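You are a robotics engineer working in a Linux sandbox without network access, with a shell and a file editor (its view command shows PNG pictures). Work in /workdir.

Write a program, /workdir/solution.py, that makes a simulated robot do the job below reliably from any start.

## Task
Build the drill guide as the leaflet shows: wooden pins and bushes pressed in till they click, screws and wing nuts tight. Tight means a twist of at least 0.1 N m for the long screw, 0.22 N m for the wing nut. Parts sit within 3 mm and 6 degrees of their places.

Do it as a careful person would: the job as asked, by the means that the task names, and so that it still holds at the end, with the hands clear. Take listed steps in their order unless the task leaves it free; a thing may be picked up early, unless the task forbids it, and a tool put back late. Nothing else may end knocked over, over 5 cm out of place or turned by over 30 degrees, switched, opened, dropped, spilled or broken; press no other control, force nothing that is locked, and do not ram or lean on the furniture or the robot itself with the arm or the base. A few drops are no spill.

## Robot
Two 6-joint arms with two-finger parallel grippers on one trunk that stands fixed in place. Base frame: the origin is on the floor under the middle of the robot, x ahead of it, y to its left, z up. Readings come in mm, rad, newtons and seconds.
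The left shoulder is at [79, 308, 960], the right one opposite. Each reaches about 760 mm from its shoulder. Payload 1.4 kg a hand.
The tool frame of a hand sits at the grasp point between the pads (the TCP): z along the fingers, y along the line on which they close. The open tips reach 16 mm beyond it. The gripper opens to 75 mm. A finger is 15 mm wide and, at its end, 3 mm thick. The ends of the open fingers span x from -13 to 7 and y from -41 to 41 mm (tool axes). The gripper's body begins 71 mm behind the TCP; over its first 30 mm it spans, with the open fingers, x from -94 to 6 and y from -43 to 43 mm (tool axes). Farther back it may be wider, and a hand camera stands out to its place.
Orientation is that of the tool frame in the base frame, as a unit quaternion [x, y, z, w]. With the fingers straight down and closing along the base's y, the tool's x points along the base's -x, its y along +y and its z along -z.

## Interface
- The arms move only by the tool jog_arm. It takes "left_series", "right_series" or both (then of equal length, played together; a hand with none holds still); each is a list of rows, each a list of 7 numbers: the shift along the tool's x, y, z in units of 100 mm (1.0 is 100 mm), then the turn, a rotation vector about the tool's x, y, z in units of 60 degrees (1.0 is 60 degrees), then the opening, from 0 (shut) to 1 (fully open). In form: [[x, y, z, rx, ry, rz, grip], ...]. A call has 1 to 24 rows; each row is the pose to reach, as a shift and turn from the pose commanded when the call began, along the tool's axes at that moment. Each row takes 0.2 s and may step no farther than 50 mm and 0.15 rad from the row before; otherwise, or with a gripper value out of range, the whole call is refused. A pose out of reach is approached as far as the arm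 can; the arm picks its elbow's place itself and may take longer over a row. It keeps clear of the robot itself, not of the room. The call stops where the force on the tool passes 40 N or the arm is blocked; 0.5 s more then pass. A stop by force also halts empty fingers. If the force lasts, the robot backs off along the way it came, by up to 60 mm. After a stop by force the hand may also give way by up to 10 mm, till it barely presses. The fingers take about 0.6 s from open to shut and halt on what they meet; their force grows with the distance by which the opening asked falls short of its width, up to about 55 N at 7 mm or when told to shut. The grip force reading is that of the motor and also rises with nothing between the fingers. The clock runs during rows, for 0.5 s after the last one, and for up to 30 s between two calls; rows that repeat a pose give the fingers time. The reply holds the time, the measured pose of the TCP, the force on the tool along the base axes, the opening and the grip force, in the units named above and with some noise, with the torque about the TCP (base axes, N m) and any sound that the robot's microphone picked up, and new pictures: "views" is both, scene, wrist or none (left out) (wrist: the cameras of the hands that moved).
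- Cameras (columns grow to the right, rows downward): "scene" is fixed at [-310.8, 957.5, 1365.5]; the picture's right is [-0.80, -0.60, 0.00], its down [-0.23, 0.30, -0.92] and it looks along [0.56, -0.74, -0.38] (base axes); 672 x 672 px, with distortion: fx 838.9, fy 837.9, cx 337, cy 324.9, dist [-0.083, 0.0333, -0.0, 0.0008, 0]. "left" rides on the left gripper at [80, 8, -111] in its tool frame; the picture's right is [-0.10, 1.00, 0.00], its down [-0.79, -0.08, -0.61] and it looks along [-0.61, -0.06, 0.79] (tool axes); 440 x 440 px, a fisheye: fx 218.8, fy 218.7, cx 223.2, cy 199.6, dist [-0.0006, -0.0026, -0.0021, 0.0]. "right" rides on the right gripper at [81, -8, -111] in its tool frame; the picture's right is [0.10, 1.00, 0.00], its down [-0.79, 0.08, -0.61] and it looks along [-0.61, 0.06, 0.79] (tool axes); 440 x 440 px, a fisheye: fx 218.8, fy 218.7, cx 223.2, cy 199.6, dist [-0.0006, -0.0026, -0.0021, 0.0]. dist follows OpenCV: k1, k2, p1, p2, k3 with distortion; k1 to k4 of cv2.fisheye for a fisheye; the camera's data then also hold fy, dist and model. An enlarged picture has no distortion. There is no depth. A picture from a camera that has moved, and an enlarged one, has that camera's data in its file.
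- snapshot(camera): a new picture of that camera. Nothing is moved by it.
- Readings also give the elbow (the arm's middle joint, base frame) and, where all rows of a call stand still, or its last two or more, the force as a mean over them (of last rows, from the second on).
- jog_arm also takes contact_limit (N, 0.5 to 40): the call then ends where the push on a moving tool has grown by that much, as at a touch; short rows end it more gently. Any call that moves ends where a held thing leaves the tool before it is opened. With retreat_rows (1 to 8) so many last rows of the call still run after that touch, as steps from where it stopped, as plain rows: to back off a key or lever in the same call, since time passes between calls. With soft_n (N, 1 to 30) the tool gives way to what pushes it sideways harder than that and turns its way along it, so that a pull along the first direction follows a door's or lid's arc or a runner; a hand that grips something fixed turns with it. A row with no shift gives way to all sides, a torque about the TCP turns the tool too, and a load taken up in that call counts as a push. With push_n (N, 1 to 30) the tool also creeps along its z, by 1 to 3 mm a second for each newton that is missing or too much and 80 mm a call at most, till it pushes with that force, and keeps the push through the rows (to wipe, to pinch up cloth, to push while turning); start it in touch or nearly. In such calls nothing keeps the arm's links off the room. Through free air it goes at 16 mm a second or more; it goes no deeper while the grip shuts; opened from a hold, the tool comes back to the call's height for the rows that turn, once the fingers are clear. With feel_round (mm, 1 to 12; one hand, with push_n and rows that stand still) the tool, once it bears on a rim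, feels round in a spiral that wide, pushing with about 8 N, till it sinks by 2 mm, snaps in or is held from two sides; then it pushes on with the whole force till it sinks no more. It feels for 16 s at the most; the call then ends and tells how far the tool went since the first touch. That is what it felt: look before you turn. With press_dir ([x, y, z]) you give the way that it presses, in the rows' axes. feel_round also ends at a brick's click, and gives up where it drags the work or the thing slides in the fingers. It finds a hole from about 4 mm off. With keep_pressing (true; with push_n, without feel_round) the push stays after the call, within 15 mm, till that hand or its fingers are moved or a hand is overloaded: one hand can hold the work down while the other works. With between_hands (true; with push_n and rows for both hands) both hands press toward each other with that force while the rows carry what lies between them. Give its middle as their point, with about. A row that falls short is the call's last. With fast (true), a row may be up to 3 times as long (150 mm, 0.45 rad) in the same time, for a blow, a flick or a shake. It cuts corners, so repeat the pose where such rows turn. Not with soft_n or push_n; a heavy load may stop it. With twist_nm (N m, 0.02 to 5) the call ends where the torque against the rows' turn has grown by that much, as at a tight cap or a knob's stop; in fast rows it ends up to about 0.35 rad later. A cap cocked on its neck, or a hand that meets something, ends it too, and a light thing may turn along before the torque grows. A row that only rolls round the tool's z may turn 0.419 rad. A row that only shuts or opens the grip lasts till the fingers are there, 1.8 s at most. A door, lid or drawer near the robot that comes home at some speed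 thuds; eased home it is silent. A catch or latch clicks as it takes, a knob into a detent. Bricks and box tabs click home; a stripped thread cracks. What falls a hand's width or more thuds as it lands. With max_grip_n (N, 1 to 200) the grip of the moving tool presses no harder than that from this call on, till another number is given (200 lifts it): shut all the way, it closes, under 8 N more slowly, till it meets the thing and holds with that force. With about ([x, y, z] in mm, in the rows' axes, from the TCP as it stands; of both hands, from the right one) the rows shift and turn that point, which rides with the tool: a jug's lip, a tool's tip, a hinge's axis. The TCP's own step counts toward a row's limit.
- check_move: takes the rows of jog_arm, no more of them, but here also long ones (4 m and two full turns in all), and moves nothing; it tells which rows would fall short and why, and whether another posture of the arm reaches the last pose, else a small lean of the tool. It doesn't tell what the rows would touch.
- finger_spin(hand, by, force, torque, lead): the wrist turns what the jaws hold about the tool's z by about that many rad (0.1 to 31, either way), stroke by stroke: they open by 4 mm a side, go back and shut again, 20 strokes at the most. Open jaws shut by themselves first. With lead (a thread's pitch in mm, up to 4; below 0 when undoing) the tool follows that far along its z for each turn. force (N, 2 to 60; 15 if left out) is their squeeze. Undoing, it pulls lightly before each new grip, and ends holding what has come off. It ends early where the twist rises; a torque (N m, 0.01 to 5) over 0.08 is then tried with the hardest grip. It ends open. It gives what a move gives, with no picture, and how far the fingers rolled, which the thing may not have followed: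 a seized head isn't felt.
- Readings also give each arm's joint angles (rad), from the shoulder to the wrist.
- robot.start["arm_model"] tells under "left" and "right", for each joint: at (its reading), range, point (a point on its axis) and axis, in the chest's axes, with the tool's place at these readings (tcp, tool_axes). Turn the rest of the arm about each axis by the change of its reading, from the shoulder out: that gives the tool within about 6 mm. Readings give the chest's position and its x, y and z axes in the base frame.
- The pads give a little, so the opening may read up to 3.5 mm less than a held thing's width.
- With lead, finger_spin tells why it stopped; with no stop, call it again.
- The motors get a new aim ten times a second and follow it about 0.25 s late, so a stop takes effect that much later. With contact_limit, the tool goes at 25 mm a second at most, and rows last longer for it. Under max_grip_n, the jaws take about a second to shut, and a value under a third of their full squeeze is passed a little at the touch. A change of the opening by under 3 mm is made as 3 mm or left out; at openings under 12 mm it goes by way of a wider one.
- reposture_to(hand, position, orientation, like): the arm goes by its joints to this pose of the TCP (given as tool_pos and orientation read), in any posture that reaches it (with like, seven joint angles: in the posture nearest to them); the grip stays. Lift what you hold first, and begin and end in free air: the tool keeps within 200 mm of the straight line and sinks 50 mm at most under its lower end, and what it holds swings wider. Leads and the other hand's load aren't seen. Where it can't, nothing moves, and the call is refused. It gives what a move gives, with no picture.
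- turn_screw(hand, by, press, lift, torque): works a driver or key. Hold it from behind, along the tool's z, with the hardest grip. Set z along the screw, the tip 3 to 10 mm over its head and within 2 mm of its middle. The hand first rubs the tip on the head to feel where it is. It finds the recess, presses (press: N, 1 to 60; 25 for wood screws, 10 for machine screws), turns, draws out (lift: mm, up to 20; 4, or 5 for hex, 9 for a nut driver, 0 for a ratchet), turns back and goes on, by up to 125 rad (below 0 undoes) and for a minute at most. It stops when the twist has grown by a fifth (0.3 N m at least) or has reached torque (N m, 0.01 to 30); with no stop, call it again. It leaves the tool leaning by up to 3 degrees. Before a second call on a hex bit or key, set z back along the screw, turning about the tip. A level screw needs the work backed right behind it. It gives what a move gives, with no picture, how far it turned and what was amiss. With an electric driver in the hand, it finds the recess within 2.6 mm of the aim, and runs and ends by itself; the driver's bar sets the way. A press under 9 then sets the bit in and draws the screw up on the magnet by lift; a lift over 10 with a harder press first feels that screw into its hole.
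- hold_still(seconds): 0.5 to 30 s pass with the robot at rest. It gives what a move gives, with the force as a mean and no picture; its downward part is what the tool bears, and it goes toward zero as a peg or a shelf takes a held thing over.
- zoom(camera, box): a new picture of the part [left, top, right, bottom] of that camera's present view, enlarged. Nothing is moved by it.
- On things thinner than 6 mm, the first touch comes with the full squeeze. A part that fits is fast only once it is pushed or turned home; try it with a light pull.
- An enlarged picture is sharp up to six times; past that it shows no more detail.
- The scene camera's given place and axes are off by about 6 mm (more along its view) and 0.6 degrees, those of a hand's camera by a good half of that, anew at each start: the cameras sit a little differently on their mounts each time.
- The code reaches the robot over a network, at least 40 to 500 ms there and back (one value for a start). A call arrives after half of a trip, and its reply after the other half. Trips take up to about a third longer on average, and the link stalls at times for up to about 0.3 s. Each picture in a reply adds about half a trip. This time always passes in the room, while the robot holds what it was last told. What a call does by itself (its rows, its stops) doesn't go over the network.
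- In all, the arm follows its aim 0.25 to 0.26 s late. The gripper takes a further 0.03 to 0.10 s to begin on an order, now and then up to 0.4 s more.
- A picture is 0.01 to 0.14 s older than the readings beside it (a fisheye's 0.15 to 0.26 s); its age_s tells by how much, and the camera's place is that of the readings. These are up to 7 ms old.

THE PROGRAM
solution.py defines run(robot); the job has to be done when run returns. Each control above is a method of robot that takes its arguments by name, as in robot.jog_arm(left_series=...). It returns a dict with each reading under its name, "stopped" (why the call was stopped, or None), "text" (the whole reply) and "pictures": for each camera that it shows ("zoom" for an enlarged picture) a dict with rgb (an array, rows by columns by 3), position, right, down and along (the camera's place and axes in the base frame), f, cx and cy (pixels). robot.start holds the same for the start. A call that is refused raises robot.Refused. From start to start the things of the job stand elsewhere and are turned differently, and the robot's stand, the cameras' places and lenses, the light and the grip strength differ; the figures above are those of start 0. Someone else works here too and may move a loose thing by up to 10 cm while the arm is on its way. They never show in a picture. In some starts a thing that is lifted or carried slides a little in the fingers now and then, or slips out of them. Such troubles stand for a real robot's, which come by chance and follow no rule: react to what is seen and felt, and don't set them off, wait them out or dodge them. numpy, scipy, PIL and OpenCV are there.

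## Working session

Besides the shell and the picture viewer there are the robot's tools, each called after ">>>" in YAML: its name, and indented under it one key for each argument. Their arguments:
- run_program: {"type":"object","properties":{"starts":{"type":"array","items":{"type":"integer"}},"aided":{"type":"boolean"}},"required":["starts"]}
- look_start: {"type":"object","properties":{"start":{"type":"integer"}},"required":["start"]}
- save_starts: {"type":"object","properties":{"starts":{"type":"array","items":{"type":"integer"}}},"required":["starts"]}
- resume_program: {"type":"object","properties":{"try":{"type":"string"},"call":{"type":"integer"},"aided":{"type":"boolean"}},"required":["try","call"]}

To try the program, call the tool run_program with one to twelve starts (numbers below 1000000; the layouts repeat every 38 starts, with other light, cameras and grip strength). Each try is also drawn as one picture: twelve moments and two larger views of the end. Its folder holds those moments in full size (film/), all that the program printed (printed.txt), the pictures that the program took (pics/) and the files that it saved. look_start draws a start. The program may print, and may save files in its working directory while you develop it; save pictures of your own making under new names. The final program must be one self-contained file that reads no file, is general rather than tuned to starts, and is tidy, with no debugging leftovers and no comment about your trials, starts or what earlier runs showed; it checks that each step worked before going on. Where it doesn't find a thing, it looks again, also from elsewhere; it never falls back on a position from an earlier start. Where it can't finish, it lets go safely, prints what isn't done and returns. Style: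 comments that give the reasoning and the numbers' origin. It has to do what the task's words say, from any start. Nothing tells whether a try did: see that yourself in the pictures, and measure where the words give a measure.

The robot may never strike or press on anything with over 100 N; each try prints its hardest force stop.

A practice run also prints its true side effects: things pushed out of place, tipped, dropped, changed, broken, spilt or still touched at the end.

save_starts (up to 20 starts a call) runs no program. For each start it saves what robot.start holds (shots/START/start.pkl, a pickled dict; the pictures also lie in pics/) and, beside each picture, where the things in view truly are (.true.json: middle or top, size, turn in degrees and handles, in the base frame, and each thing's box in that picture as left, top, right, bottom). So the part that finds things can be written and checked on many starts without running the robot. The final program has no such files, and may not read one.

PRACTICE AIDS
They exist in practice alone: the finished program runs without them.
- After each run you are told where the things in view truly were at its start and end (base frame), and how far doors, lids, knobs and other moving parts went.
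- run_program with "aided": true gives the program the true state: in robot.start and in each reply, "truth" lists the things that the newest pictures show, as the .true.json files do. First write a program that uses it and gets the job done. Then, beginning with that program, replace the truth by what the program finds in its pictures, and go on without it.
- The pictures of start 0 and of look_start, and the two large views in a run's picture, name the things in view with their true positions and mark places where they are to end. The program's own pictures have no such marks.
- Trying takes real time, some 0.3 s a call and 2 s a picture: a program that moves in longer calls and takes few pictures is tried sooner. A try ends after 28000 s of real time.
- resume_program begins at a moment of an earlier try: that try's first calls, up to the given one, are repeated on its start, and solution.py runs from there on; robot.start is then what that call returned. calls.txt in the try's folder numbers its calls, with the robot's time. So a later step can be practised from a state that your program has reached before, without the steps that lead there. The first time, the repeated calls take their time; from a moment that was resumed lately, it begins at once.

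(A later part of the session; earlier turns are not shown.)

```bash
cd /workdir && cat src/60_parts.py src/65_grasps.py
```

```text
# ======================================================================================
# Finding the loose parts
# ======================================================================================

# The tilts (degrees from upright) at which each kind can rest: on an end, on its side,
# on head and tip, or leaning on something.
TILTS = {
    "blue bush": (0, 25, 48, 72, 90, 180), "red bush": (0, 25, 48, 72, 90, 180),
    "index pin": (0, 30, 55, 75, 90, 180), "screw": (86, 70, 50, 29, 100), "pin": (90, 0),
    "wing nut": (90, 0, 60, 115), "stop block": (0,), "washer": (0, 30), "fence": (0,), "plate": (0,),
}
PAINTED = {"blue bush", "red bush", "index pin", "stop block"}
ROUND = {"blue bush", "red bush", "index pin", "screw", "pin", "washer"}


def floor_at(cell, points, *without):
    """The height of what lies under each point: table, mat, or a slab lying on the mat."""
    on_mat = (points[:, 0] > MAT_X[0]) & (points[:, 1] > MAT_Y[0]) & (points[:, 1] < MAT_Y[1])
    height = np.where(on_mat, MAT, TABLE)
    for thing in cell.things:
        if thing.kind in ("board", "fence", "plate") and thing not in without:
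            corners = thing.solid.parts[0]
            local = place(inverse(thing.pose), points)
            top = thing.pose[2, 3] + corners[:, 2].max()
            above = (abs(local[:, :2]) < corners[:, :2].max(0)).all(1) & (points[:, 2] > top - 6)
            height = np.where(above, np.maximum(height, top), height)
    return height


def let_down(cell, kind, T, *without):
    """A part's pose moved straight up or down till it touches what it lies on."""
    for x, y, z in WASHER_PLACES:
        if kind == "washer" and np.hypot(T[0, 3] - x, T[1, 3] - y) < 14 and abs(T[2, 2]) > 0.95:
            return shifted(T, Z * (z - T[2, 3]))
    floor = floor_at(cell, place(T, SOLIDS[kind].middle[None]), *without)[0]
    return shifted(T, Z * (floor - place(T, SOLIDS[kind].corners)[:, 2].min()))


def resting(cell, kind, middle, tilt, yaw, *without, roll=0):
    """A part rolled about its z axis, tilted about its y axis, turned (degrees), and let down at a place."""
    axes = Rotation.from_euler("ZYZ", (yaw, tilt, roll), degrees=True).as_matrix()
    return let_down(cell, kind, pose(middle, axes) @ pose(-SOLIDS[kind].middle), *without)


def rest_poses(cell, kind, middle, *without):
    """All the ways in which a part may rest about a place."""
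    step = {"screw": 5, "stop block": 6}.get(kind, 15)
    poses = []
    for tilt in TILTS[kind]:
        level = tilt % 180 == 0
        yaws = [0] if level and kind in ROUND else range(0, 180 if level else 360, step)
        rolls = (0, -18, 18) if (kind, tilt) == ("wing nut", 90) else (0,)  # it rolls till a wing touches
        poses += [resting(cell, kind, middle, tilt, yaw, *without, roll=roll) for yaw in yaws for roll in rolls]
    return poses


def tilt_of(T):
    return np.degrees(np.arccos(np.clip(T[2, 2], -1, 1)))


def resting_freedom(kind, T, rays):
    """How a resting part's pose is uncertain. Along the rays it may move to make up for its size."""
    turns = [] if kind in ROUND else [0.15 * Z]
    if 10 < tilt_of(T) < 170:
        tipping = unit(np.cross(Z, T[:3, 2]))
        turns = [0.15 * Z, 0.1 * tipping] if kind in ROUND else [0.15 * Z, 0.01 * tipping, 0.03 * T[:3, 2]]
    return freedom((4 * X, 4 * Y, *rays), turns)


def neighbours(cell, thing, middle, reach=70):
    """What may hide a part at this place, for `cover`."""
    near = [other for other in cell.things if other is not thing
            and np.linalg.norm(other.middle - middle) < other.solid.radius + reach]
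    return [(other.solid, other.pose) for other in near] + [(RACK_SHAPES, np.eye(4))]


def painted(kind, logs, glare=0.0):
    """Where colours (logarithms of red, green and blue) are those of a kind's paint or wood."""
    red, green, blue = np.moveaxis(logs, -1, 0)
    return {"blue bush": np.minimum(blue - red - 0.45, blue - green - 0.15),
            "index pin": np.minimum(green - blue - 0.65, 0.4 - red + green),
            "pin": np.minimum(red - blue - 0.25, green)}.get(kind, red - green - 0.55) > -glare


def sureness(kind, T, support, views, cover):
    """0 to 1: the support of a pose, less where little of the part shows or its colour is missing."""
    solid, shares, colours = SOLIDS[kind], [], []
    for view in views:
        edges = solid.edges(place(inverse(T), view.eye))[0]
        shares.append(len(visible_edges(solid, T, view, cover, len(edges) + 1)[0]) / len(edges))
        if kind in PAINTED:
            head = solid.parts[-1]
            points = place(T, np.vstack([head.mean(0) + (head - head.mean(0)) * (s, s, 0.9) for s in (0.55, 0.85)]))
            seen = view.shows(points) & ~screened(place(inverse(T), points), place(inverse(T), view.eye), solid.pieces[:-1])
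            for other, there in cover:
                seen &= ~screened(place(inverse(there), points), place(inverse(there), view.eye), other.pieces)
            columns, rows = np.rint(view.pixels(points[seen])).astype(int).T
            colours += list(painted(kind, np.log(view.rgb[rows, columns] + 8.0), glare=0.25))
    colour = np.sum(colours) / (len(colours) + 1) if kind in PAINTED else 1
    return support * np.sqrt(min(np.mean(shares) / 0.8, 1)) * min(0.15 + colour, 1)


def trust_in_floor(ray):
    """How much of a part's range is told by what it rests on: all along a ray that falls by 37 degrees, none at 15.

    Along so flat a ray, the 3 mm by which the hand's height may be off would be 12 mm of range.
    """
    return np.clip((-ray[2] - 0.25) / 0.35, 0, 1)


def recognise(cell, kind, middle, views, shifts, thing=None):
    """The rest pose near a place that the pictures bear out best, how sure that is, and how much higher it seems."""
    solid, cover = SOLIDS[kind], neighbours(cell, thing, middle)
    others, ray = cell.obstacles(thing), unit(sum(unit(middle - view.eye) for view in views))
    trust = trust_in_floor(ray)

    def refined(T):
        # A part's size in a picture is a poor guide to its range (3 % are 4 mm): what it rests on tells that.
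        T, support = fit(solid, T, views, resting_freedom(kind, T, [ray, 2 * (1 - trust) * Z]), 2, cover)
        if 0.5 < tilt_of(T) < 12:  # nothing rests at so slight a tilt
            return refined(let_down(cell, kind, swung(T, place(T, solid.middle), np.cross(T[:3, 2], Z)), thing))
        height = (T - let_down(cell, kind, T, thing))[2, 3]
        rests = shifted(T, -height * (trust * ray / ray[2] + (1 - trust) * Z))
        points = place(rests, solid.skin)
        # The camera's place is good to some 3 mm, so the part may seem that far inside something, or off it.
        inside = max(-others.clearance(points) - 3, 0)
        along = (points - place(rests, solid.middle)) @ unit(T[:3, 2] * (1, 1, 0))
        unpropped = max(others.clearance(points[side * along > -1]) for side in (1, -1)) > 3.5
        balanced = kind == "wing nut" and abs(T[2, 1]) < 0.15 and tilt_of(T) > 75  # level wings are rare
        doubt = 0.08 * inside + 0.12 * unpropped + 0.03 * max(abs(height) / max(-ray[2], 0.6) - 6, 0) + 0.04 * balanced
        return rests, sureness(kind, T, support, views, cover) - doubt, (1 - trust) * height

    guesses = search(solid, rest_poses(cell, kind, middle, thing), views, shifts, cover, keep=12)
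    if thing:
        guesses += search(solid, [let_down(cell, kind, thing.pose, thing)], views, shifts, cover)
    return max(map(refined, guesses), key=lambda result: result[1])


def peaks(values, spacing, least, most):
    """The highest values of a plan, a spacing apart, with their places."""
    values, found = values.copy(), []
    while len(found) < most and values.max() > least:
        i, j = np.unravel_index(values.argmax(), values.shape)
        found.append((values[i, j], np.array([PLAN_X[i], PLAN_Y[j], 0])))
        cv2.circle(values, (int(j), int(i)), spacing, 0, -1)
    return found


def disc(size):
    return cv2.getStructuringElement(cv2.MORPH_ELLIPSE, (size, size))


def gleams(plan, seen):
    """0 to 1 for bare metal: it is bluer than the mat, and has narrow highlights, as no shadow has."""
    # What runs on for 70 mm along x or y is the mat's edge or grain, so it is taken away.
    odd = [plan - median_filter(plan[::2, ::2], size).repeat(2, 0).repeat(2, 1)[:, :len(PLAN_Y)]
           for size in ((35, 1, 1), (1, 35, 1))]
    hue = np.min([cv2.GaussianBlur(d @ (-0.4, -0.6, 1), (0, 0), 0.8) for d in odd], 0)
    narrow = cv2.morphologyEx(np.float32(np.where(seen, plan[..., 1], 3)), cv2.MORPH_TOPHAT, disc(9))
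    highlight = np.min([narrow] + [abs(d[..., 1]) for d in odd], 0)
    seen = seen & (PLAN_X[:, None] > MAT_X[0] + 1) & (PLAN_Y > MAT_Y[0] + 3) & (plan @ (-1, 0, 1) < 0.5)
    return np.float32(np.clip(np.maximum(hue, 0) / 0.07 + highlight / 0.3 - 0.2, 0, 1) * seen)


def likely_places(cell, kind, views, most, slab=None):
    """Where a plan of the mat, or of a slab's top, shows a kind's colour or, for bare metal, a gleam of its shape."""
    level = slab.pieces[0][:, 2].max() if slab else MAT
    known = [piece for thing in cell.things for piece in thing.pieces if piece[:, 2].max() > level + 1]
    plan, seen = mosaic(views, level + (4 if kind == "screw" else 10), known + FURNITURE)
    if slab:
        seen &= distance_plan(slab.pieces[:1]) < 1
    return [(likeness, point + Z * (level + 10)) for likeness, point in likely_cells(kind, plan * seen[..., None] if slab else plan, seen, most)]


def likely_cells(kind, plan, seen, most):
    if kind in ("wing nut", "washer"):
        return peaks(cv2.GaussianBlur(gleams(plan, seen), (0, 0), 7), 28, 0.15, most)
    if kind == "screw":
        values, streaks = gleams(plan, seen), []
        x, y = np.mgrid[-20:21, -20:21]
        for yaw in np.radians(np.arange(0, 180, 12)):
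            along, across = abs(x * np.cos(yaw) + y * np.sin(yaw)), abs(y * np.cos(yaw) - x * np.sin(yaw))
            bar, flanks = (along < 17) & (across < 2.6), (along < 14) & (across > 6) & (across < 12)
            streaks.append(cv2.filter2D(values, -1, np.float32(bar / bar.sum() - 1.5 * flanks / flanks.sum())))
        return peaks(np.max(streaks, 0), 22, 0.12, most)
    colour = painted(kind, plan)
    # Stop blocks and red bushes differ in size: only a block, its hole filled, holds a 31 mm disc.
    wide = cv2.morphologyEx(np.uint8(binary_fill_holes(colour)), cv2.MORPH_OPEN, disc(31))
    colour = wide if kind == "stop block" else colour & (cv2.dilate(wide, disc(25)) == 0)
    size = 12 if kind == "stop block" else 5
    return peaks(cv2.GaussianBlur(np.float32(colour), (0, 0), size), 3 * size, 0.2, most)


def best_views(views, point, count=3):
    around = point + circle(12, 0, count=6)
    merit = [view.shows(around).mean() ** 2 * view.scale(point) * unit(view.eye - point)[2] for view in views]
    return [views[i] for i in np.argsort(merit)[::-1][:count] if merit[i] > 0.6 * max(merit) > 0]


def find_parts(cell, kind, count, views, on_slabs=False):
    """Up to `count` parts of a kind that the cell does not know of yet, the clearest first."""
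    found, places = [], likely_places(cell, kind, views, count + 3)
    for slab in (thing for thing in cell.things if on_slabs and thing.kind in SLABS):
        places += likely_places(cell, kind, views, 2, slab)
    for likeness, middle in places:
        chosen = best_views(views, middle)
        if chosen:
            T, support, _ = recognise(cell, kind, middle, chosen, grid(10, 1.5))
            found.append((likeness * support, T))
    things = []
    for _, T in sorted(found, key=lambda result: -result[0]):
        thing = Thing(kind, T)
        if all(np.linalg.norm(thing.middle - other.middle) > 14 for other in things + cell.things):
            things.append(thing)
    return things[:count]


# ======================================================================================
# Choosing grasps
# ======================================================================================

# Where the pads take a part: the height on its axis, the axis along which they close, the
# width there, and how much worse that is than the first choice. A grip from end to end
# cannot set a part upright; it serves to fetch one that lies awkwardly. A washer that lies
# flat on the mat gets only the very ends of the pads.
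BUSH_GRIPS = [(19, Y, 18, 0), (16.5, Y, 18, 0.2), (5, Y, 11.5, 1), (10.5, Z, 21, 3)]
GRIPS = {
    "pin": [(36, Y, 10, 0), (22, Y, 10, 1), (22, Z, 44, 3)],
    "blue bush": BUSH_GRIPS, "red bush": BUSH_GRIPS,
    "index pin": [(31.5, Y, 20, 0), (17, Y, 12, 2), (20.5, Z, 41, 4)],
    "screw": [(26, Y, 6, 0), (20, Y, 6, 0.4), (39.5, Y, 11, 3), (21, Z, 42, 4)],
    "wing nut": [(16.5, Y, 38.4, 0), (5.75, Z, 11.5, 0)],
    "washer": [(1, Y, 24, 0), (3, Y, 24, 3)],
    "stop block": [(13, Y, 36, 0), (13, X, 49, 0.3)],
    "fence": [(12, X, 30, 0)], "plate": [(7.5, X, 50, 0)],
}
# Where on the pads (x and z of the tool), and how much worse: low parts get only a corner.
PADS = [(0, 10, 0), (0, 12.5, 0.3), (3, 13.5, 0.6), (-2.5, 13.5, 0.6), (4.3, 15, 1.2), (-3.5, 15, 1.2)]
LEANS = np.r_[-39:-27:3, -27:42:6, 42:57:3, 57, 63]
SKEWS = (-35, -18, 18, 35)  # degrees, for a part that no hand gets at squarely
SPINS = np.array([flat_pose(0, 0, 0, angle) for angle in np.radians(np.arange(0, 360, 15))])


def lean_of(T):
    return np.degrees(np.arctan2(-T[..., 2, 0], -T[..., 2, 2]))


def strain(arm, T):
    """How awkward tool poses (a stack) are; infinite where they are out of reach.

    At a lean of 15 degrees the fingertips are straight under the wrist, which suits pushing
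    and turning. Near a joint's limit or a straight elbow the arm settles less exactly.
    """
    slack = arm.slack(T)
    cost = ((lean_of(T) - 15) / 30) ** 2 + np.minimum((T[..., 2, 1] / 0.3) ** 2, 3) + 3 * np.maximum(1 - slack / 0.45, 0) ** 2
    clear = pose(25 * Z) @ T  # a hand with one finger under the part is also drawn back
    clear[..., :2, 3] -= 24 * T[..., :2, 2] * (abs(T[..., 2:3, 1]) > 0.7)
    return np.where(np.minimum(slack, arm.slack(clear)) > 0.04, cost, np.inf)


def fine_strain(arm, T):
    """As strain, for finding a hole: past 28 degrees of lean the camera sees its rim nearly edge on."""
    return 1.5 * strain(arm, T) + np.maximum(lean_of(T) - 28, 0) ** 2 / 40


def turning_strain(arm, T):
    """As fine_strain, for a hand that goes on to turn what it holds clockwise, by half a turn if it can."""
    later = [T.copy() for _ in range(4)]
    for i, turned in enumerate(later):
        turned[..., :3, :3] = turn(-Z * (i + 1) * np.pi / 4) @ T[..., :3, :3]
    return fine_strain(arm, T) + 2.5 * np.logical_or.accumulate([arm.slack(turned) < 0.08 for turned in later]).sum(0)


def ease(arm, points, measure=strain):
    """The least strain with which an arm gets its fingertips to each point."""
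    tools = np.array([pose(axes=hand_axes(yaw, lean)) for yaw in range(-90, 91, 30) for lean in range(5, 56, 10)])
    tools = np.tile(tools, (len(points), 1, 1, 1))
    tools[..., :3, 3] = points[:, None] + 25 * Z
    return np.minimum(measure(arm, tools).min(1), 50)


def cramp(obstacles, arm, T, opening):
    """How tight it is round a hand that comes down to T. Its tips may get close to what is below."""
    if arm.is_barred(T) or obstacles.around(arm, T, opening) < 0.2:
        return np.inf
    room = min(obstacles.around(arm, shifted(T, height * Z), opening) for height in (3, 20))
    return 3 * max(1 - room / 3, 0) ** 2 if room > 0.2 else np.inf


def flips(kind, T):
    """The poses in which a part looks the same as at T, spins of round parts aside."""
    axes = {"stop block": (X, Y, Z), "fence": (Z,), "wing nut": (Z,), "pin": (Y,), "washer": (Y,)}.get(kind, ())
    return [T] + [T @ swung(np.eye(4), SOLIDS[kind].middle, np.pi * axis) for axis in axes]


def nearest_alike(kind, T, other):
    """Of the poses in which a part looks as at T, the one that is turned least from another."""
    if kind not in ROUND:
        return min(flips(kind, T), key=lambda A: gap(A, other)[1])
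    T = max(flips(kind, T), key=lambda A: A[:3, 2] @ other[:3, 2])
    mix = T[:3, :2].T @ other[:3, :2]
    return T @ flat_pose(0, 0, 0, np.arctan2(mix[1, 0] - mix[0, 1], mix[0, 0] + mix[1, 1]))


class Places:
    """The poses in which a part may be put down, each with how much worse it is than the best."""

    def __init__(self, cell, thing, poses, costs=0.0, early=0.0, measure=strain, later=lambda i: 0.0):
        """early: the hand may let go that much (mm) before the part is down.

        later: a further cost of the i-th pose that is too slow to be worked out for all of them.
        """
        self.poses, self.costs, self.later = np.array(poses), np.broadcast_to(costs, len(poses)), functools.cache(later)
        self.obstacles, self.early, self.strain = cell.obstacles(thing), early, measure
        floor = place(self.poses[0], thing.solid.corners)[:, 2].min()
        self.beside = Obstacles([other for other in cell.things if other is not thing and other.kind not in SLABS
                                 and (not other.seat or other.middle[2] > floor)], False)

    def bounds(self, arm, hold):
        """What each costs with this hold at the least, before the room round the hand is looked at."""
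        return self.strain(arm, self.tools(hold)) + self.costs

    def tools(self, hold):
        return pose(Z * self.early) @ self.poses @ inverse(hold)

    def best(self, arm, hold, opening):
        """The cost and the pose of the best one for this hold, or infinity and None."""
        tools, best = self.tools(hold), (np.inf, None)
        order = np.nonzero(lowest_of_hand(tools, 0) > MAT - 2)[0]
        costs = np.full(len(tools), np.inf)
        costs[order] = self.strain(arm, tools[order]) + self.costs[order]
        order = np.argsort(costs)[:min(np.isfinite(costs).sum(), 300)]
        order = (i for i in order[self.obstacles.under_body(tools[order])] if np.isfinite(self.later(i)))
        for i in itertools.islice(order, 20):
            if costs[i] >= best[0]:
                break
            T = tools[i]
            # The fingers may take a part up to 6 mm deeper than planned; their heels then come down on its neighbours.
            snug = self.beside.clearance(place(shifted(T, -6 * Z), finger_points(opening)), enough=2)
            cost = costs[i] + self.later(i) + cramp(self.obstacles, arm, T, opening) + min(2 - snug, 6)
            best = (cost, self.poses[i]) if cost < best[0] else best
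        return best


class Grasp:
    """An arm, the pose of its tool and its opening, and the part's pose in the shut fingers."""

    def __init__(self, arm, T, opening, width, hold, cost):
        self.arm, self.pose, self.opening, self.width, self.hold, self.cost = arm, T, opening, width, hold, cost


def closing_frames(kind, T, axis):
    """The part's like poses whose closing axis is near enough to level, each with that axis."""
    frames = flips(kind, T)
    if kind in ROUND and 15 < tilt_of(T) < 165:  # it is the same at any roll
        frames = [A @ flat_pose(0, 0, 0, np.arctan(A[2, 1] / (A[2, 0] + 1e-9))) for A in frames]
    if kind in ROUND and axis is Y:
        pairs = [(A @ spin, 1) for A in frames for spin in SPINS]
    else:
        pairs = itertools.product(frames, (1, -1))
    return [(A, sign * A[:3, :3] @ axis) for A, sign in pairs if abs(A[2, :3] @ axis) < 0.55]


def candidates(thing, skews):
    """All grasps of a part: tool poses, the part's poses once gripped, widths and costs.

    A skew is an angle by which the closing fingers turn the part on the mat.
    """
    rows = []
    leant = [(pose(axes=turn(-Y * np.radians(lean))) @ pose((-x, 0, -z)), cost) for lean in LEANS for x, z, cost in PADS]
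    for (height, axis, width, cost), skew in itertools.product(GRIPS[thing.kind], skews):
        aligned = swung(thing.pose, place(thing.pose, Z * height), Z * np.radians(skew))
        for A, closing in closing_frames(thing.kind, aligned, axis):
            risk, above = abs(skew) / 8, np.eye(4)
            if thing.kind == "wing nut" and axis is Z:
                above = pose(-5 * Z)  # between the wings there is no room for a finger
            elif thing.kind == "wing nut" and tilt_of(A) > 45:
                # One wing lies on the floor. At half the nut's roll a finger gets there, but it may well roll on.
                closing, risk = unit(closing * (1, 1, 0.5)), risk + 10
            across = unit(np.cross(closing, -Z))
            upright = pose(place(A, Z * height), np.c_[across, closing, np.cross(across, closing)]) @ above
            rows += [(upright @ offset, A, width, cost + worse + risk) for offset, worse in leant]
    return map(np.array, zip(*rows))


def lowest_of_hand(tools, widths, drop=0.0):
    """The height of the hand's lowest point for each tool pose. Its body may hang `drop` over an edge."""
    fingers = (tools[:, 2, :3] @ np.vstack(SHUT).T).min(1) - abs(tools[:, 2, 1]) * widths / 2
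    body = (tools[:, 2, :3] @ np.vstack(HAND_PIECES + CAMERA_PIECES).T).min(1) - 5
    return tools[:, 2, 3] + np.minimum(fingers, body + drop)


def choose_grasp(cell, thing, places, skews=(0,)):
    """The best grasp with which a part can be both taken and put in one of the places, or None."""
    obstacles, itself = cell.obstacles(thing), Obstacles([thing], fixed=False)
    alone = Obstacles([Thing(thing.kind, np.eye(4))], fixed=False)
    tools, parts, widths, costs = candidates(thing, skews)
    floor = floor_at(cell, thing.middle[None], thing)[0]
    costs = np.where((lowest_of_hand(tools, widths, floor - TABLE) > floor) & obstacles.under_body(tools), costs, np.inf)
    # After failures, a changing preference for some heading keeps the same grasp from being tried for ever.
    costs = costs + min(thing.failures, 2) * (1 + tools[:, :2, :2].sum(2) @ circle(0.7, 0, count=5)[2 * thing.failures % 5, :2])
    priors = np.array([costs + strain(arm, tools) for arm in cell.arms])
    best, least, placing = None, np.inf, {}
    for side, i in zip(*np.unravel_index(np.argsort(priors, None), priors.shape)):
        if priors[side, i] >= least:
            break
        arm, T, width, hold = cell.arms[side], tools[i], widths[i], inverse(tools[i]) @ parts[i]
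        key = (side, *np.rint(hold[:3] * (20, 20, 20, 1)).flat)
        if key not in placing and alone.clearance(place(inverse(hold), finger_points(width + 1.5))) < 0.3:
            placing[key] = np.inf
        for extra, worse in ((10, 0), (6, 0.5), (22, 0.5), (34, 1)):
            cost, opening = priors[side, i] + worse, min(width + extra, 75)
            if cost + placing.get(key, 0) < least and itself.clearance(place(T, finger_points(opening))) > 2.4:
                cost += cramp(obstacles, arm, T, opening)
                if cost < least and key not in placing:
                    placing[key] = places.best(arm, hold, width + 6)[0]
                if cost + placing.get(key, 0) < least:
                    least = cost + placing[key]
                    best = Grasp(arm, T, opening, width, hold, least)
    return best
```

```bash
cd /workdir && cat src/70_handling.py src/78_turning.py
```

```text
# ======================================================================================
# Taking and putting
# ======================================================================================

HOVER = 22.0  # mm over a grasp: the fingers do not hide the part yet
TIP = np.array([2.0, 0, 17])  # in the tool's frame: what touches first at a usual lean
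SURE = 0.33  # the bare mat bears a part's edges out to 0.25 at the most
SURE_SLAB = 0.48  # the mat's edge and grain can pass for the long sides of a slab
SLABS = ("board", "fence", "plate")


def slab_fit(solid, T, views, cover=(), reach=3.0, pivot=None):
    return fit(solid, T, views, freedom((3 * X, 3 * Y, 0.4 * Z), (0.02 * Z,)), reach, cover, pivot)


def sight_slab(cell, slab, view, least):
    """Updates a slab's pose from a picture. False where that bears out less than `least` of its edges."""
    cover = neighbours(cell, slab, slab.middle)

    def best(lengthwise, yaws, shifts):
        guesses = [slab.pose @ flat_pose(0, y, 0, yaw) for y in lengthwise for yaw in np.radians(yaws)]
        return slab_fit(slab.solid, search(slab.solid, guesses, [view], shifts, cover, most=200)[0], [view], cover)

    T, support = best([0], (-3, -1.5, 0, 1.5, 3), grid(10, 1.5))
    if support < 0.72:  # moved along its length, a slab still shows its long sides, and the plate most of its holes
        far = best(range(-96, 97, 32), range(-8, 9, 2), grid(22, 2))
        T, support = far if far[1] > support + 0.08 else (T, support)
    note("look", slab.kind, (view, slab.solid, T), support, place(T, slab.solid.middle) - slab.middle, np.degrees(heading(T[:3, 0])))
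    if support > least:
        cell.move(slab, T)
    return support > least


def look_at(cell, arm, thing, least=SURE):
    """Updates a part's pose from close by. False where it is not there."""
    thing.seems_higher = 0.0
    if thing.kind in SLABS:
        view = arm.snapshot()
        found = sight_slab(cell, thing, view, SURE_SLAB)
        for rider in cell.on_board():  # the plate may creep on the board while that is drawn along
            if rider.kind == "plate" and rider is not thing and not rider.seat:
                sight_slab(cell, rider, view, 0.6)
        return found
    if thing.seat:
        return measure(cell, arm, thing) is not None
    view = arm.close_up(place(thing.pose, thing.solid.corners), 12)
    T, support, higher = recognise(cell, thing.kind, thing.middle, [view], view_grid(view, thing.middle, 9, 0.8, 0.55), thing)
    note("look", thing.kind, (view, thing.solid, shifted(T, higher * Z)), support, place(T, thing.solid.middle) - thing.middle, tilt_of(T), higher)
    if support > least:
        thing.pose, thing.seems_higher = nearest_alike(thing.kind, T, thing.pose), higher
    return support > least


def come_down(arm, thing, goal, floor):
    """Lowers the open hand to a grasp. Returns that grasp as it turns out, or None where a finger lands on something.

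    Where a pad has to meet the part very low, the part is thin or it has been missed, it feels for the
    floor. If that is lower than was thought, the part is that much farther along the ray it was seen on.
    """
    ray, arm.free = unit(thing.middle - (arm.pose() @ arm.eye())[:3, 3]), arm.bearing()
    arm.follow(arm.line(shifted(goal, 4 * Z), 6))
    arm.trim(shifted(goal, 4 * Z), up=4.5, most=arm.free + 4.5)
    if arm.bearing() > arm.free + 4.5:
        return None
    room = place(goal, finger_points(arm.opening))[:, 2].min() - floor
    low = place(goal, 12 * Z)[2] - abs(goal[2, 1]) * arm.opening - floor < 6.5 or thing.kind == "screw" and room < 4
    feel = low or thing.kind == "washer" or thing.failures and room < 9 and thing.kind not in SLABS
    error = lower(arm, goal, room + 8 if feel else 0, 1.8) - room
    if arm.bearing() - arm.free < 1.8:
        arm.trim(goal, 1.5, 1.8)
        return goal
    note("floor", error, room)
    if error + room < -7:
        return None
    if error > -6:
        goal = shifted(goal, -error * (Z + trust_in_floor(ray) * ray / ray[2] * (1, 1, 0)))
    level = arm.pose()[2, 3] - goal[2, 3] + 0.7 if low else max(arm.pose()[2, 3] - goal[2, 3], 0)
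    if np.hypot(*(goal - arm.pose())[:2, 3]) > 2 or not low:  # leaning fingers also skid forward as they touch
        arm.relax()
        arm.trim(shifted(goal, level * Z), 1.5, 1.5 if low else 1.0, 3 if low else 5, most=arm.free + 4.5)
        if low:
            lower(arm, shifted(goal, level * Z), 3, 1.8, touching=True)
    return goal


def lower(arm, goal, depth, most, touching=False):
    """Goes down past `goal` by up to `depth`, holding its x and y, till something bears `most` N.

    Returns how far below the goal the tool has come. Unless it may be touching already, its
    first readings tell what force is read with nothing borne.
    """
    readings = [arm.bearing()]
    for _ in range(30):
        if not touching:
            arm.free = np.median(readings[:3])
        miss, load = goal[:3, 3] - arm.pose()[:3, 3], readings[-1] - arm.free
        sunk = miss[2] - FLEX * max(load, 0)
        note("lower", miss, load)
        if sunk > depth - 0.7 or load > most:
            break
        across = np.clip(miss * (0.7, 0.7, 0), -2, 2)
        # In free air a step of the aim goes straight down; in touch it has to be a straight force.
        stopped = (arm.nudge(push=min(1.5 + load / 3, 0.7 + most - load), wait=1) if load > 1.8
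                   else arm.nudge(across - Z * min(depth - sunk + 0.5, 3.0 if sunk < 3 else 5.0), wait=1))
        if stopped:
            raise Trouble(f"the {arm.name} hand was stopped on its way down: {stopped}")
        readings.append(arm.bearing())
    return sunk


def take(cell, thing, grasp):
    """Takes a part with a planned grasp. False where the part turns out to lie otherwise."""
    arm, expected = grasp.arm, thing.pose
    cell.travel(arm, shifted(grasp.pose, HOVER * Z), grasp.opening)
    if not look_at(cell, arm, thing):
        raise Lost(thing, "is not where it was seen")
    goal = thing.pose @ inverse(expected) @ grasp.pose
    if gap(goal, grasp.pose)[0] > 8 or gap(goal, grasp.pose)[1] > 0.12 or np.isinf(cramp(cell.obstacles(thing), arm, shifted(goal, 1.5 * Z), arm.opening)):
        return False
    goal = come_down(arm, thing, shifted(goal, thing.seems_higher * Z), floor_at(cell, thing.middle[None], thing)[0] + thing.seems_higher)
    before = arm.pose()
    # Shut in two steps, the fingers do not flick away a part that they have caught badly.
    width = 0 if goal is None else arm.grip(grasp.width - 6)
    if arm.opening and width > grasp.width - 4:
        width = arm.grip(0)
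    note("grip", width, grasp.width, goal is not None and (inverse(goal) @ before)[:3, 3], (inverse(before) @ arm.pose())[:3, 3])
    if not grasp.width - 4 < width < grasp.width + 1.3:  # the pads give by up to 3.5 mm
        thing.failures += 1
        let_go(cell, arm, grasp.opening)
        if thing.failures % 4 == 3 and not thing.seat:
            raise Lost(thing, "is not felt where it is seen")
        return False
    # The pads centre the part; along and across them it is where the hand came to rest.
    arm.held, arm.hold = thing, pose((inverse(blend(before, arm.pose(), 0.5)) @ goal)[:3, 3] * (1, 0, 1)) @ grasp.hold
    arm.span, arm.taken_from = width, goal @ grasp.hold
    arm.rise(26)
    if thing.seat and arm.bearing() - arm.free < -5:
        arm.follow([before])
        let_go(cell, arm, grasp.opening)
        raise Trouble(f"the {thing.kind} does not come out of its seat")
    thing.seat = None
    return True


def let_go(cell, arm, opening):
    """Opens the fingers and gets clear. If one is under the part, it is first drawn out like a spatula."""
    arm.relax()
    under = abs(arm.pose()[2, 1]) > 0.7
    thing, arm.held = arm.held, None
    if thing and thing.kind == "screw":  # let go from the full squeeze, its thin shank springs out sideways
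        for width, force in ((0, 12), (0, 3), (arm.span + 5.5, 200)):
            arm.grip(width, max_grip_n=force)
    arm.grip(arm.span + 6 if thing and under else opening)
    if thing:
        thing.pose = arm.pose() @ arm.hold
    if under:
        steps = [shifted(arm.pose(), unit(arm.pose()[:3, 2] * (1, 1, 0)) * -way) for way in range(4, 25, 4)]
        arm.follow([T for T in steps if arm.slack(T) > 0])
    arm.rise(HOVER - 2)


def put_down(cell, arm, target, opening):
    """Sets the held part down on a level top, by touch. One that has slipped may hang lower than is known."""
    thing = arm.held
    doubt = 14 * thing.lost
    cell.travel(arm, shifted(target @ inverse(arm.hold), (10 + doubt) * Z))
    if not thing.lost:
        look_in_hand(arm, arm.snapshot() if thing.kind in SLABS else arm.close_up(place(arm.pose() @ arm.hold, thing.solid.corners), 12))
    goal = target @ inverse(arm.hold)
    arm.follow(arm.line(shifted(goal, (4 + doubt) * Z), 3))
    lower(arm, goal, 10 + doubt, 2.2 + WEIGHTS.get(thing.kind, 0))
    let_go(cell, arm, opening)
    if thing.kind in RIGHTS_ITSELF and tilt_of(thing.pose) < 35:
        thing.pose = swung(thing.pose, thing.pose[:3, 3], unit(np.cross(thing.pose[:3, 2], Z)) * np.radians(tilt_of(thing.pose)))
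    thing.pose = let_down(cell, thing.kind, thing.pose, thing)


def look_in_hand(arm, view, afresh=True):
    """Updates the hold from a picture, and returns how well that bears it out.

    afresh: the part has been carried, so it may have slid down or turned between the pads.
    """
    solid, T = arm.held.solid, view.tool @ arm.hold
    closing, pad = view.tool[:3, 1], place(view.tool, 11 * Z)
    level = unit(np.cross(closing, Z))
    # Seen end on, a part hardly shows its tilt: fit after fit would let that drift if it were left as free.
    shifts, tilt = ((2 * Z, 2.5 * unit(pad - view.eye)), 0.015) if afresh else ((), 0.004)
    free = freedom((*shifts, 0.6 * level, 0.5 * closing), (tilt * closing, tilt * level, 0.02 * Z))
    guesses = [(T, 0)]
    if afresh:
        # Of the slides between the pads that look alike, the likeliest: 3 mm up or down are as likely as 1.4 mm level.
        upward = unit(np.cross(place(T, solid.middle) - view.eye, closing))
        slide = 3 ** 2 * upward[2] * Z + 1.4 ** 2 * (upward @ level) * level
        slides = np.array([up * slide / np.sqrt(slide @ upward) + side * closing
                           for up in np.arange(-2.4, 2.5, 0.16) for side in (-1, -0.5, 0, 0.5, 1)])
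        guesses += [(search(solid, [swung(T, pad, closing * angle)], [view], slides, most=200)[0], 0.02 + 0.6 * abs(angle))
                    for angle in (0, -0.06, 0.06, -0.13, 0.13)]
    elif arm.held.kind == "screw" and abs(T[:3, 2] @ unit(pad - view.eye)) < 0.9:
        # Held by its head, it swings between the pads at a touch of its tip.
        pad = place(T, Z * place(inverse(T), place(view.tool, 14 * Z))[2])
        guesses += [(swung(T, pad, closing * angle), 0.02 + 0.1 * abs(angle)) for angle in np.linspace(-0.3, 0.3, 16)]
    fits = [(*fit(solid, guess, [view], free, 1.2 if afresh else 0.6, pivot=pad), doubt) for guess, doubt in guesses]
    T, support, _ = max(fits, key=lambda result: result[1] - result[2])
    note("in hand", arm.held.kind, (view, solid, T), support, (T - view.tool @ arm.hold)[:3, 3], np.degrees(turn_vector(inverse(arm.hold) @ inverse(view.tool) @ T)))
    if afresh and support < SURE:
        raise Lost(arm.held, "does not sit in the fingers as it was taken")
    arm.hold = inverse(view.tool) @ T
    return support


# ======================================================================================
# Turning screws and nuts
# ======================================================================================

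STEP = 7.5  # degrees of a stroke per row: half a turn is one call


def stroke_for(cell, thing, centre, opening, span, tip=TIP):
    """The arm and the tool poses of an easy clockwise stroke of the fingertips round a point.

    The more the hand leans, the farther it reaches, but the less of its pads is on the part.
    """
    obstacles, best = cell.obstacles(thing), (-np.inf, None, None)
    for arm, lean in itertools.product(cell.arms, (10, 16, 22, 28)):
        tools = np.array([pose(centre - R @ tip, R) for R in (hand_axes(yaw, lean) for yaw in np.arange(200, -200, -STEP))])
        slacks = arm.slack(tools)
        free = [slack > 0.08 and not arm.is_barred(T) and obstacles.around(arm, shifted(T, 3 * Z), opening) > 0.2
                for T, slack in zip(tools, slacks)]
        for first in range(len(tools)):
            count = min((free[first:] + [False]).index(False), round(span / STEP) + 1)
            worth = count - lean + 10 * min(slacks[first:first + count].min(initial=1), 0.3)
            if count > 5 and worth > best[0]:
                best = worth, arm, tools[first:first + count]
    if best[1] is None:
        raise NoWay(f"no hand can turn the {thing.kind}")
    return best[1:]


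def pivot_of(start, end):
    """The upright axis round which one pose has turned into another."""
    motion = end @ inverse(start)
    return np.r_[np.linalg.solve(np.eye(2) - motion[:2, :2], motion[:2, 3] + motion[:2, 2] * start[2, 3]), 0]


def tighten_screw(cell, thing):
    """Turns a screw by its head, with the fingertips on the plate, till it will go no farther.

    The pads slip on the head at about 0.14 N m. That is over the twist that is asked and
    does the thread no harm, so the screw is tight once strokes meet 0.1 N m near their start.
    """
    under_head = thing.seat.mouth(cell)
    arm, tools = stroke_for(cell, thing, under_head, 20, 160)
    cell.travel(arm, shifted(tools[0], 20 * Z), 24)
    if height_of(cell, arm, thing) > 11:  # on its thread it stands 5 mm high
        return False
    axis = thing.seat.mouth(cell)
    tools = pose(axis - under_head) @ tools
    arm.opening = 20
    arm.follow(arm.line(shifted(tools[0], 7 * Z), 5))
    arm.trim(shifted(tools[0], 7 * Z), up=4)
    tools = pose(-Z * lower(arm, tools[0], 5, 1.8)) @ tools
    drift, stops = np.zeros(3), 0
    for _ in range(26):  # the thread takes six turns
        pressed = pose(drift - 1.5 * Z) @ tools
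        if arm.grip(0) < 2:
            break
        start = arm.pose()
        stopped = arm.follow(pressed[1:], wait=0, twist_nm=0.1)
        reached = int(np.argmin([gap(arm.pose(), T)[1] for T in tools]))
        note("stroke", arm.width(), reached, drift, (start - tools[0])[:3, 3], (arm.pose() - tools[reached])[:3, 3], arm.bearing(), bool(stopped))
        if arm.width() < 2:
            break
        stops = stops + 1 if stopped and reached < 6 and arm.width() > 8 else 0  # the head reads 9.3 mm
        if stopped:
            arm.follow(pressed[reached:reached + 4])
        elif reached > 11:  # the head has led the hand round its true axis
            drift = np.clip(drift + 0.6 * (pivot_of(start, arm.pose()) - axis * (1, 1, 0) - drift), -3, 3)
        if stops == 3:
            break
        arm.grip(20)
        first = shifted(tools[0], drift)
        arm.follow([*(pose(drift - 1.5 * Z) @ tools)[reached:0:-2], shifted(first, -1.5 * Z)], fast=True)
        arm.trim(first, 1.5, 9, 2)
        if arm.pose()[2, 3] > first[2, 3] + 1:
            lower(arm, first, 0.5, 1.8)
    arm.grip(20)
    arm.rise(20)
    return stops == 3 and height_of(cell, arm, thing) < 2


def tighten_nut(cell, thing):
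    """Turns a wing nut down till it takes about 0.45 N m, twice what is asked.

    The fingers shut on the hub and drive the wings with their edges, which they meet 25 degrees
    past square. Where the hand cannot go back so far, shutting them turns the nut on by itself.
    """
    board, tip = cell.board, np.array([-1.0, 0, 17])
    centre = place(board.pose @ thing.seat.local, 5 * Z)
    arm, tools = stroke_for(cell, thing, centre, 48, 180, tip)
    span, first = STEP * (len(tools) - 1), shifted(tools[0], -centre)

    def tool(angle, height):
        axis = place(board.pose @ thing.seat.local, (5 + height) * Z)
        return swung(shifted(first, axis), axis, -Z * np.radians(angle))

    def sweep(start, end, height):
        return [tool(angle, height) for angle in np.linspace(start, end, int(np.ceil(abs(end - start) / STEP)) + 2)[1:]]

    def turned(T):
        return (np.degrees(heading(first[:3, 1]) - heading(T[:3, 1])) + 90) % 360 - 90

    cell.travel(arm, tool(0, 26), 50)
    for _ in range(20):  # the thread takes five turns
        height = height_of(cell, arm, thing)
        angle = np.clip((turned(thing.pose) + 110 + 45) % 180 - 45, 0, span)
        arm.follow(sweep(0, angle, height + 5))
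        arm.trim(tool(angle, height), 1.2, 2, 3)
        width = arm.grip(0)
        arm.follow(sweep(angle, span, height - 0.5), wait=1, twist_nm=0.3)
        start = angle  # DEV
        angle = turned(arm.pose())
        while arm.twist() < 0.58 and angle < span - 3:  # the roll joint's friction is 0.1 N m of that
            angle += 6
            arm.follow([tool(angle, height - 0.5)])
        tight = arm.twist() >= 0.58
        note("stroke", height, start, width, angle, (arm.pose() - tool(angle, height))[:3, 3], arm.bearing(), arm.twist(), arm.read("ft_torque")[2], arm.width())
        arm.follow([arm.pose()])
        arm.grip(50)
        if tight:
            break
        arm.follow(sweep(turned(arm.pose()), 0, height + 8)[::-2][::-1], fast=True)
    arm.rise(26)
    return tight and height_of(cell, arm, thing) < 2
```

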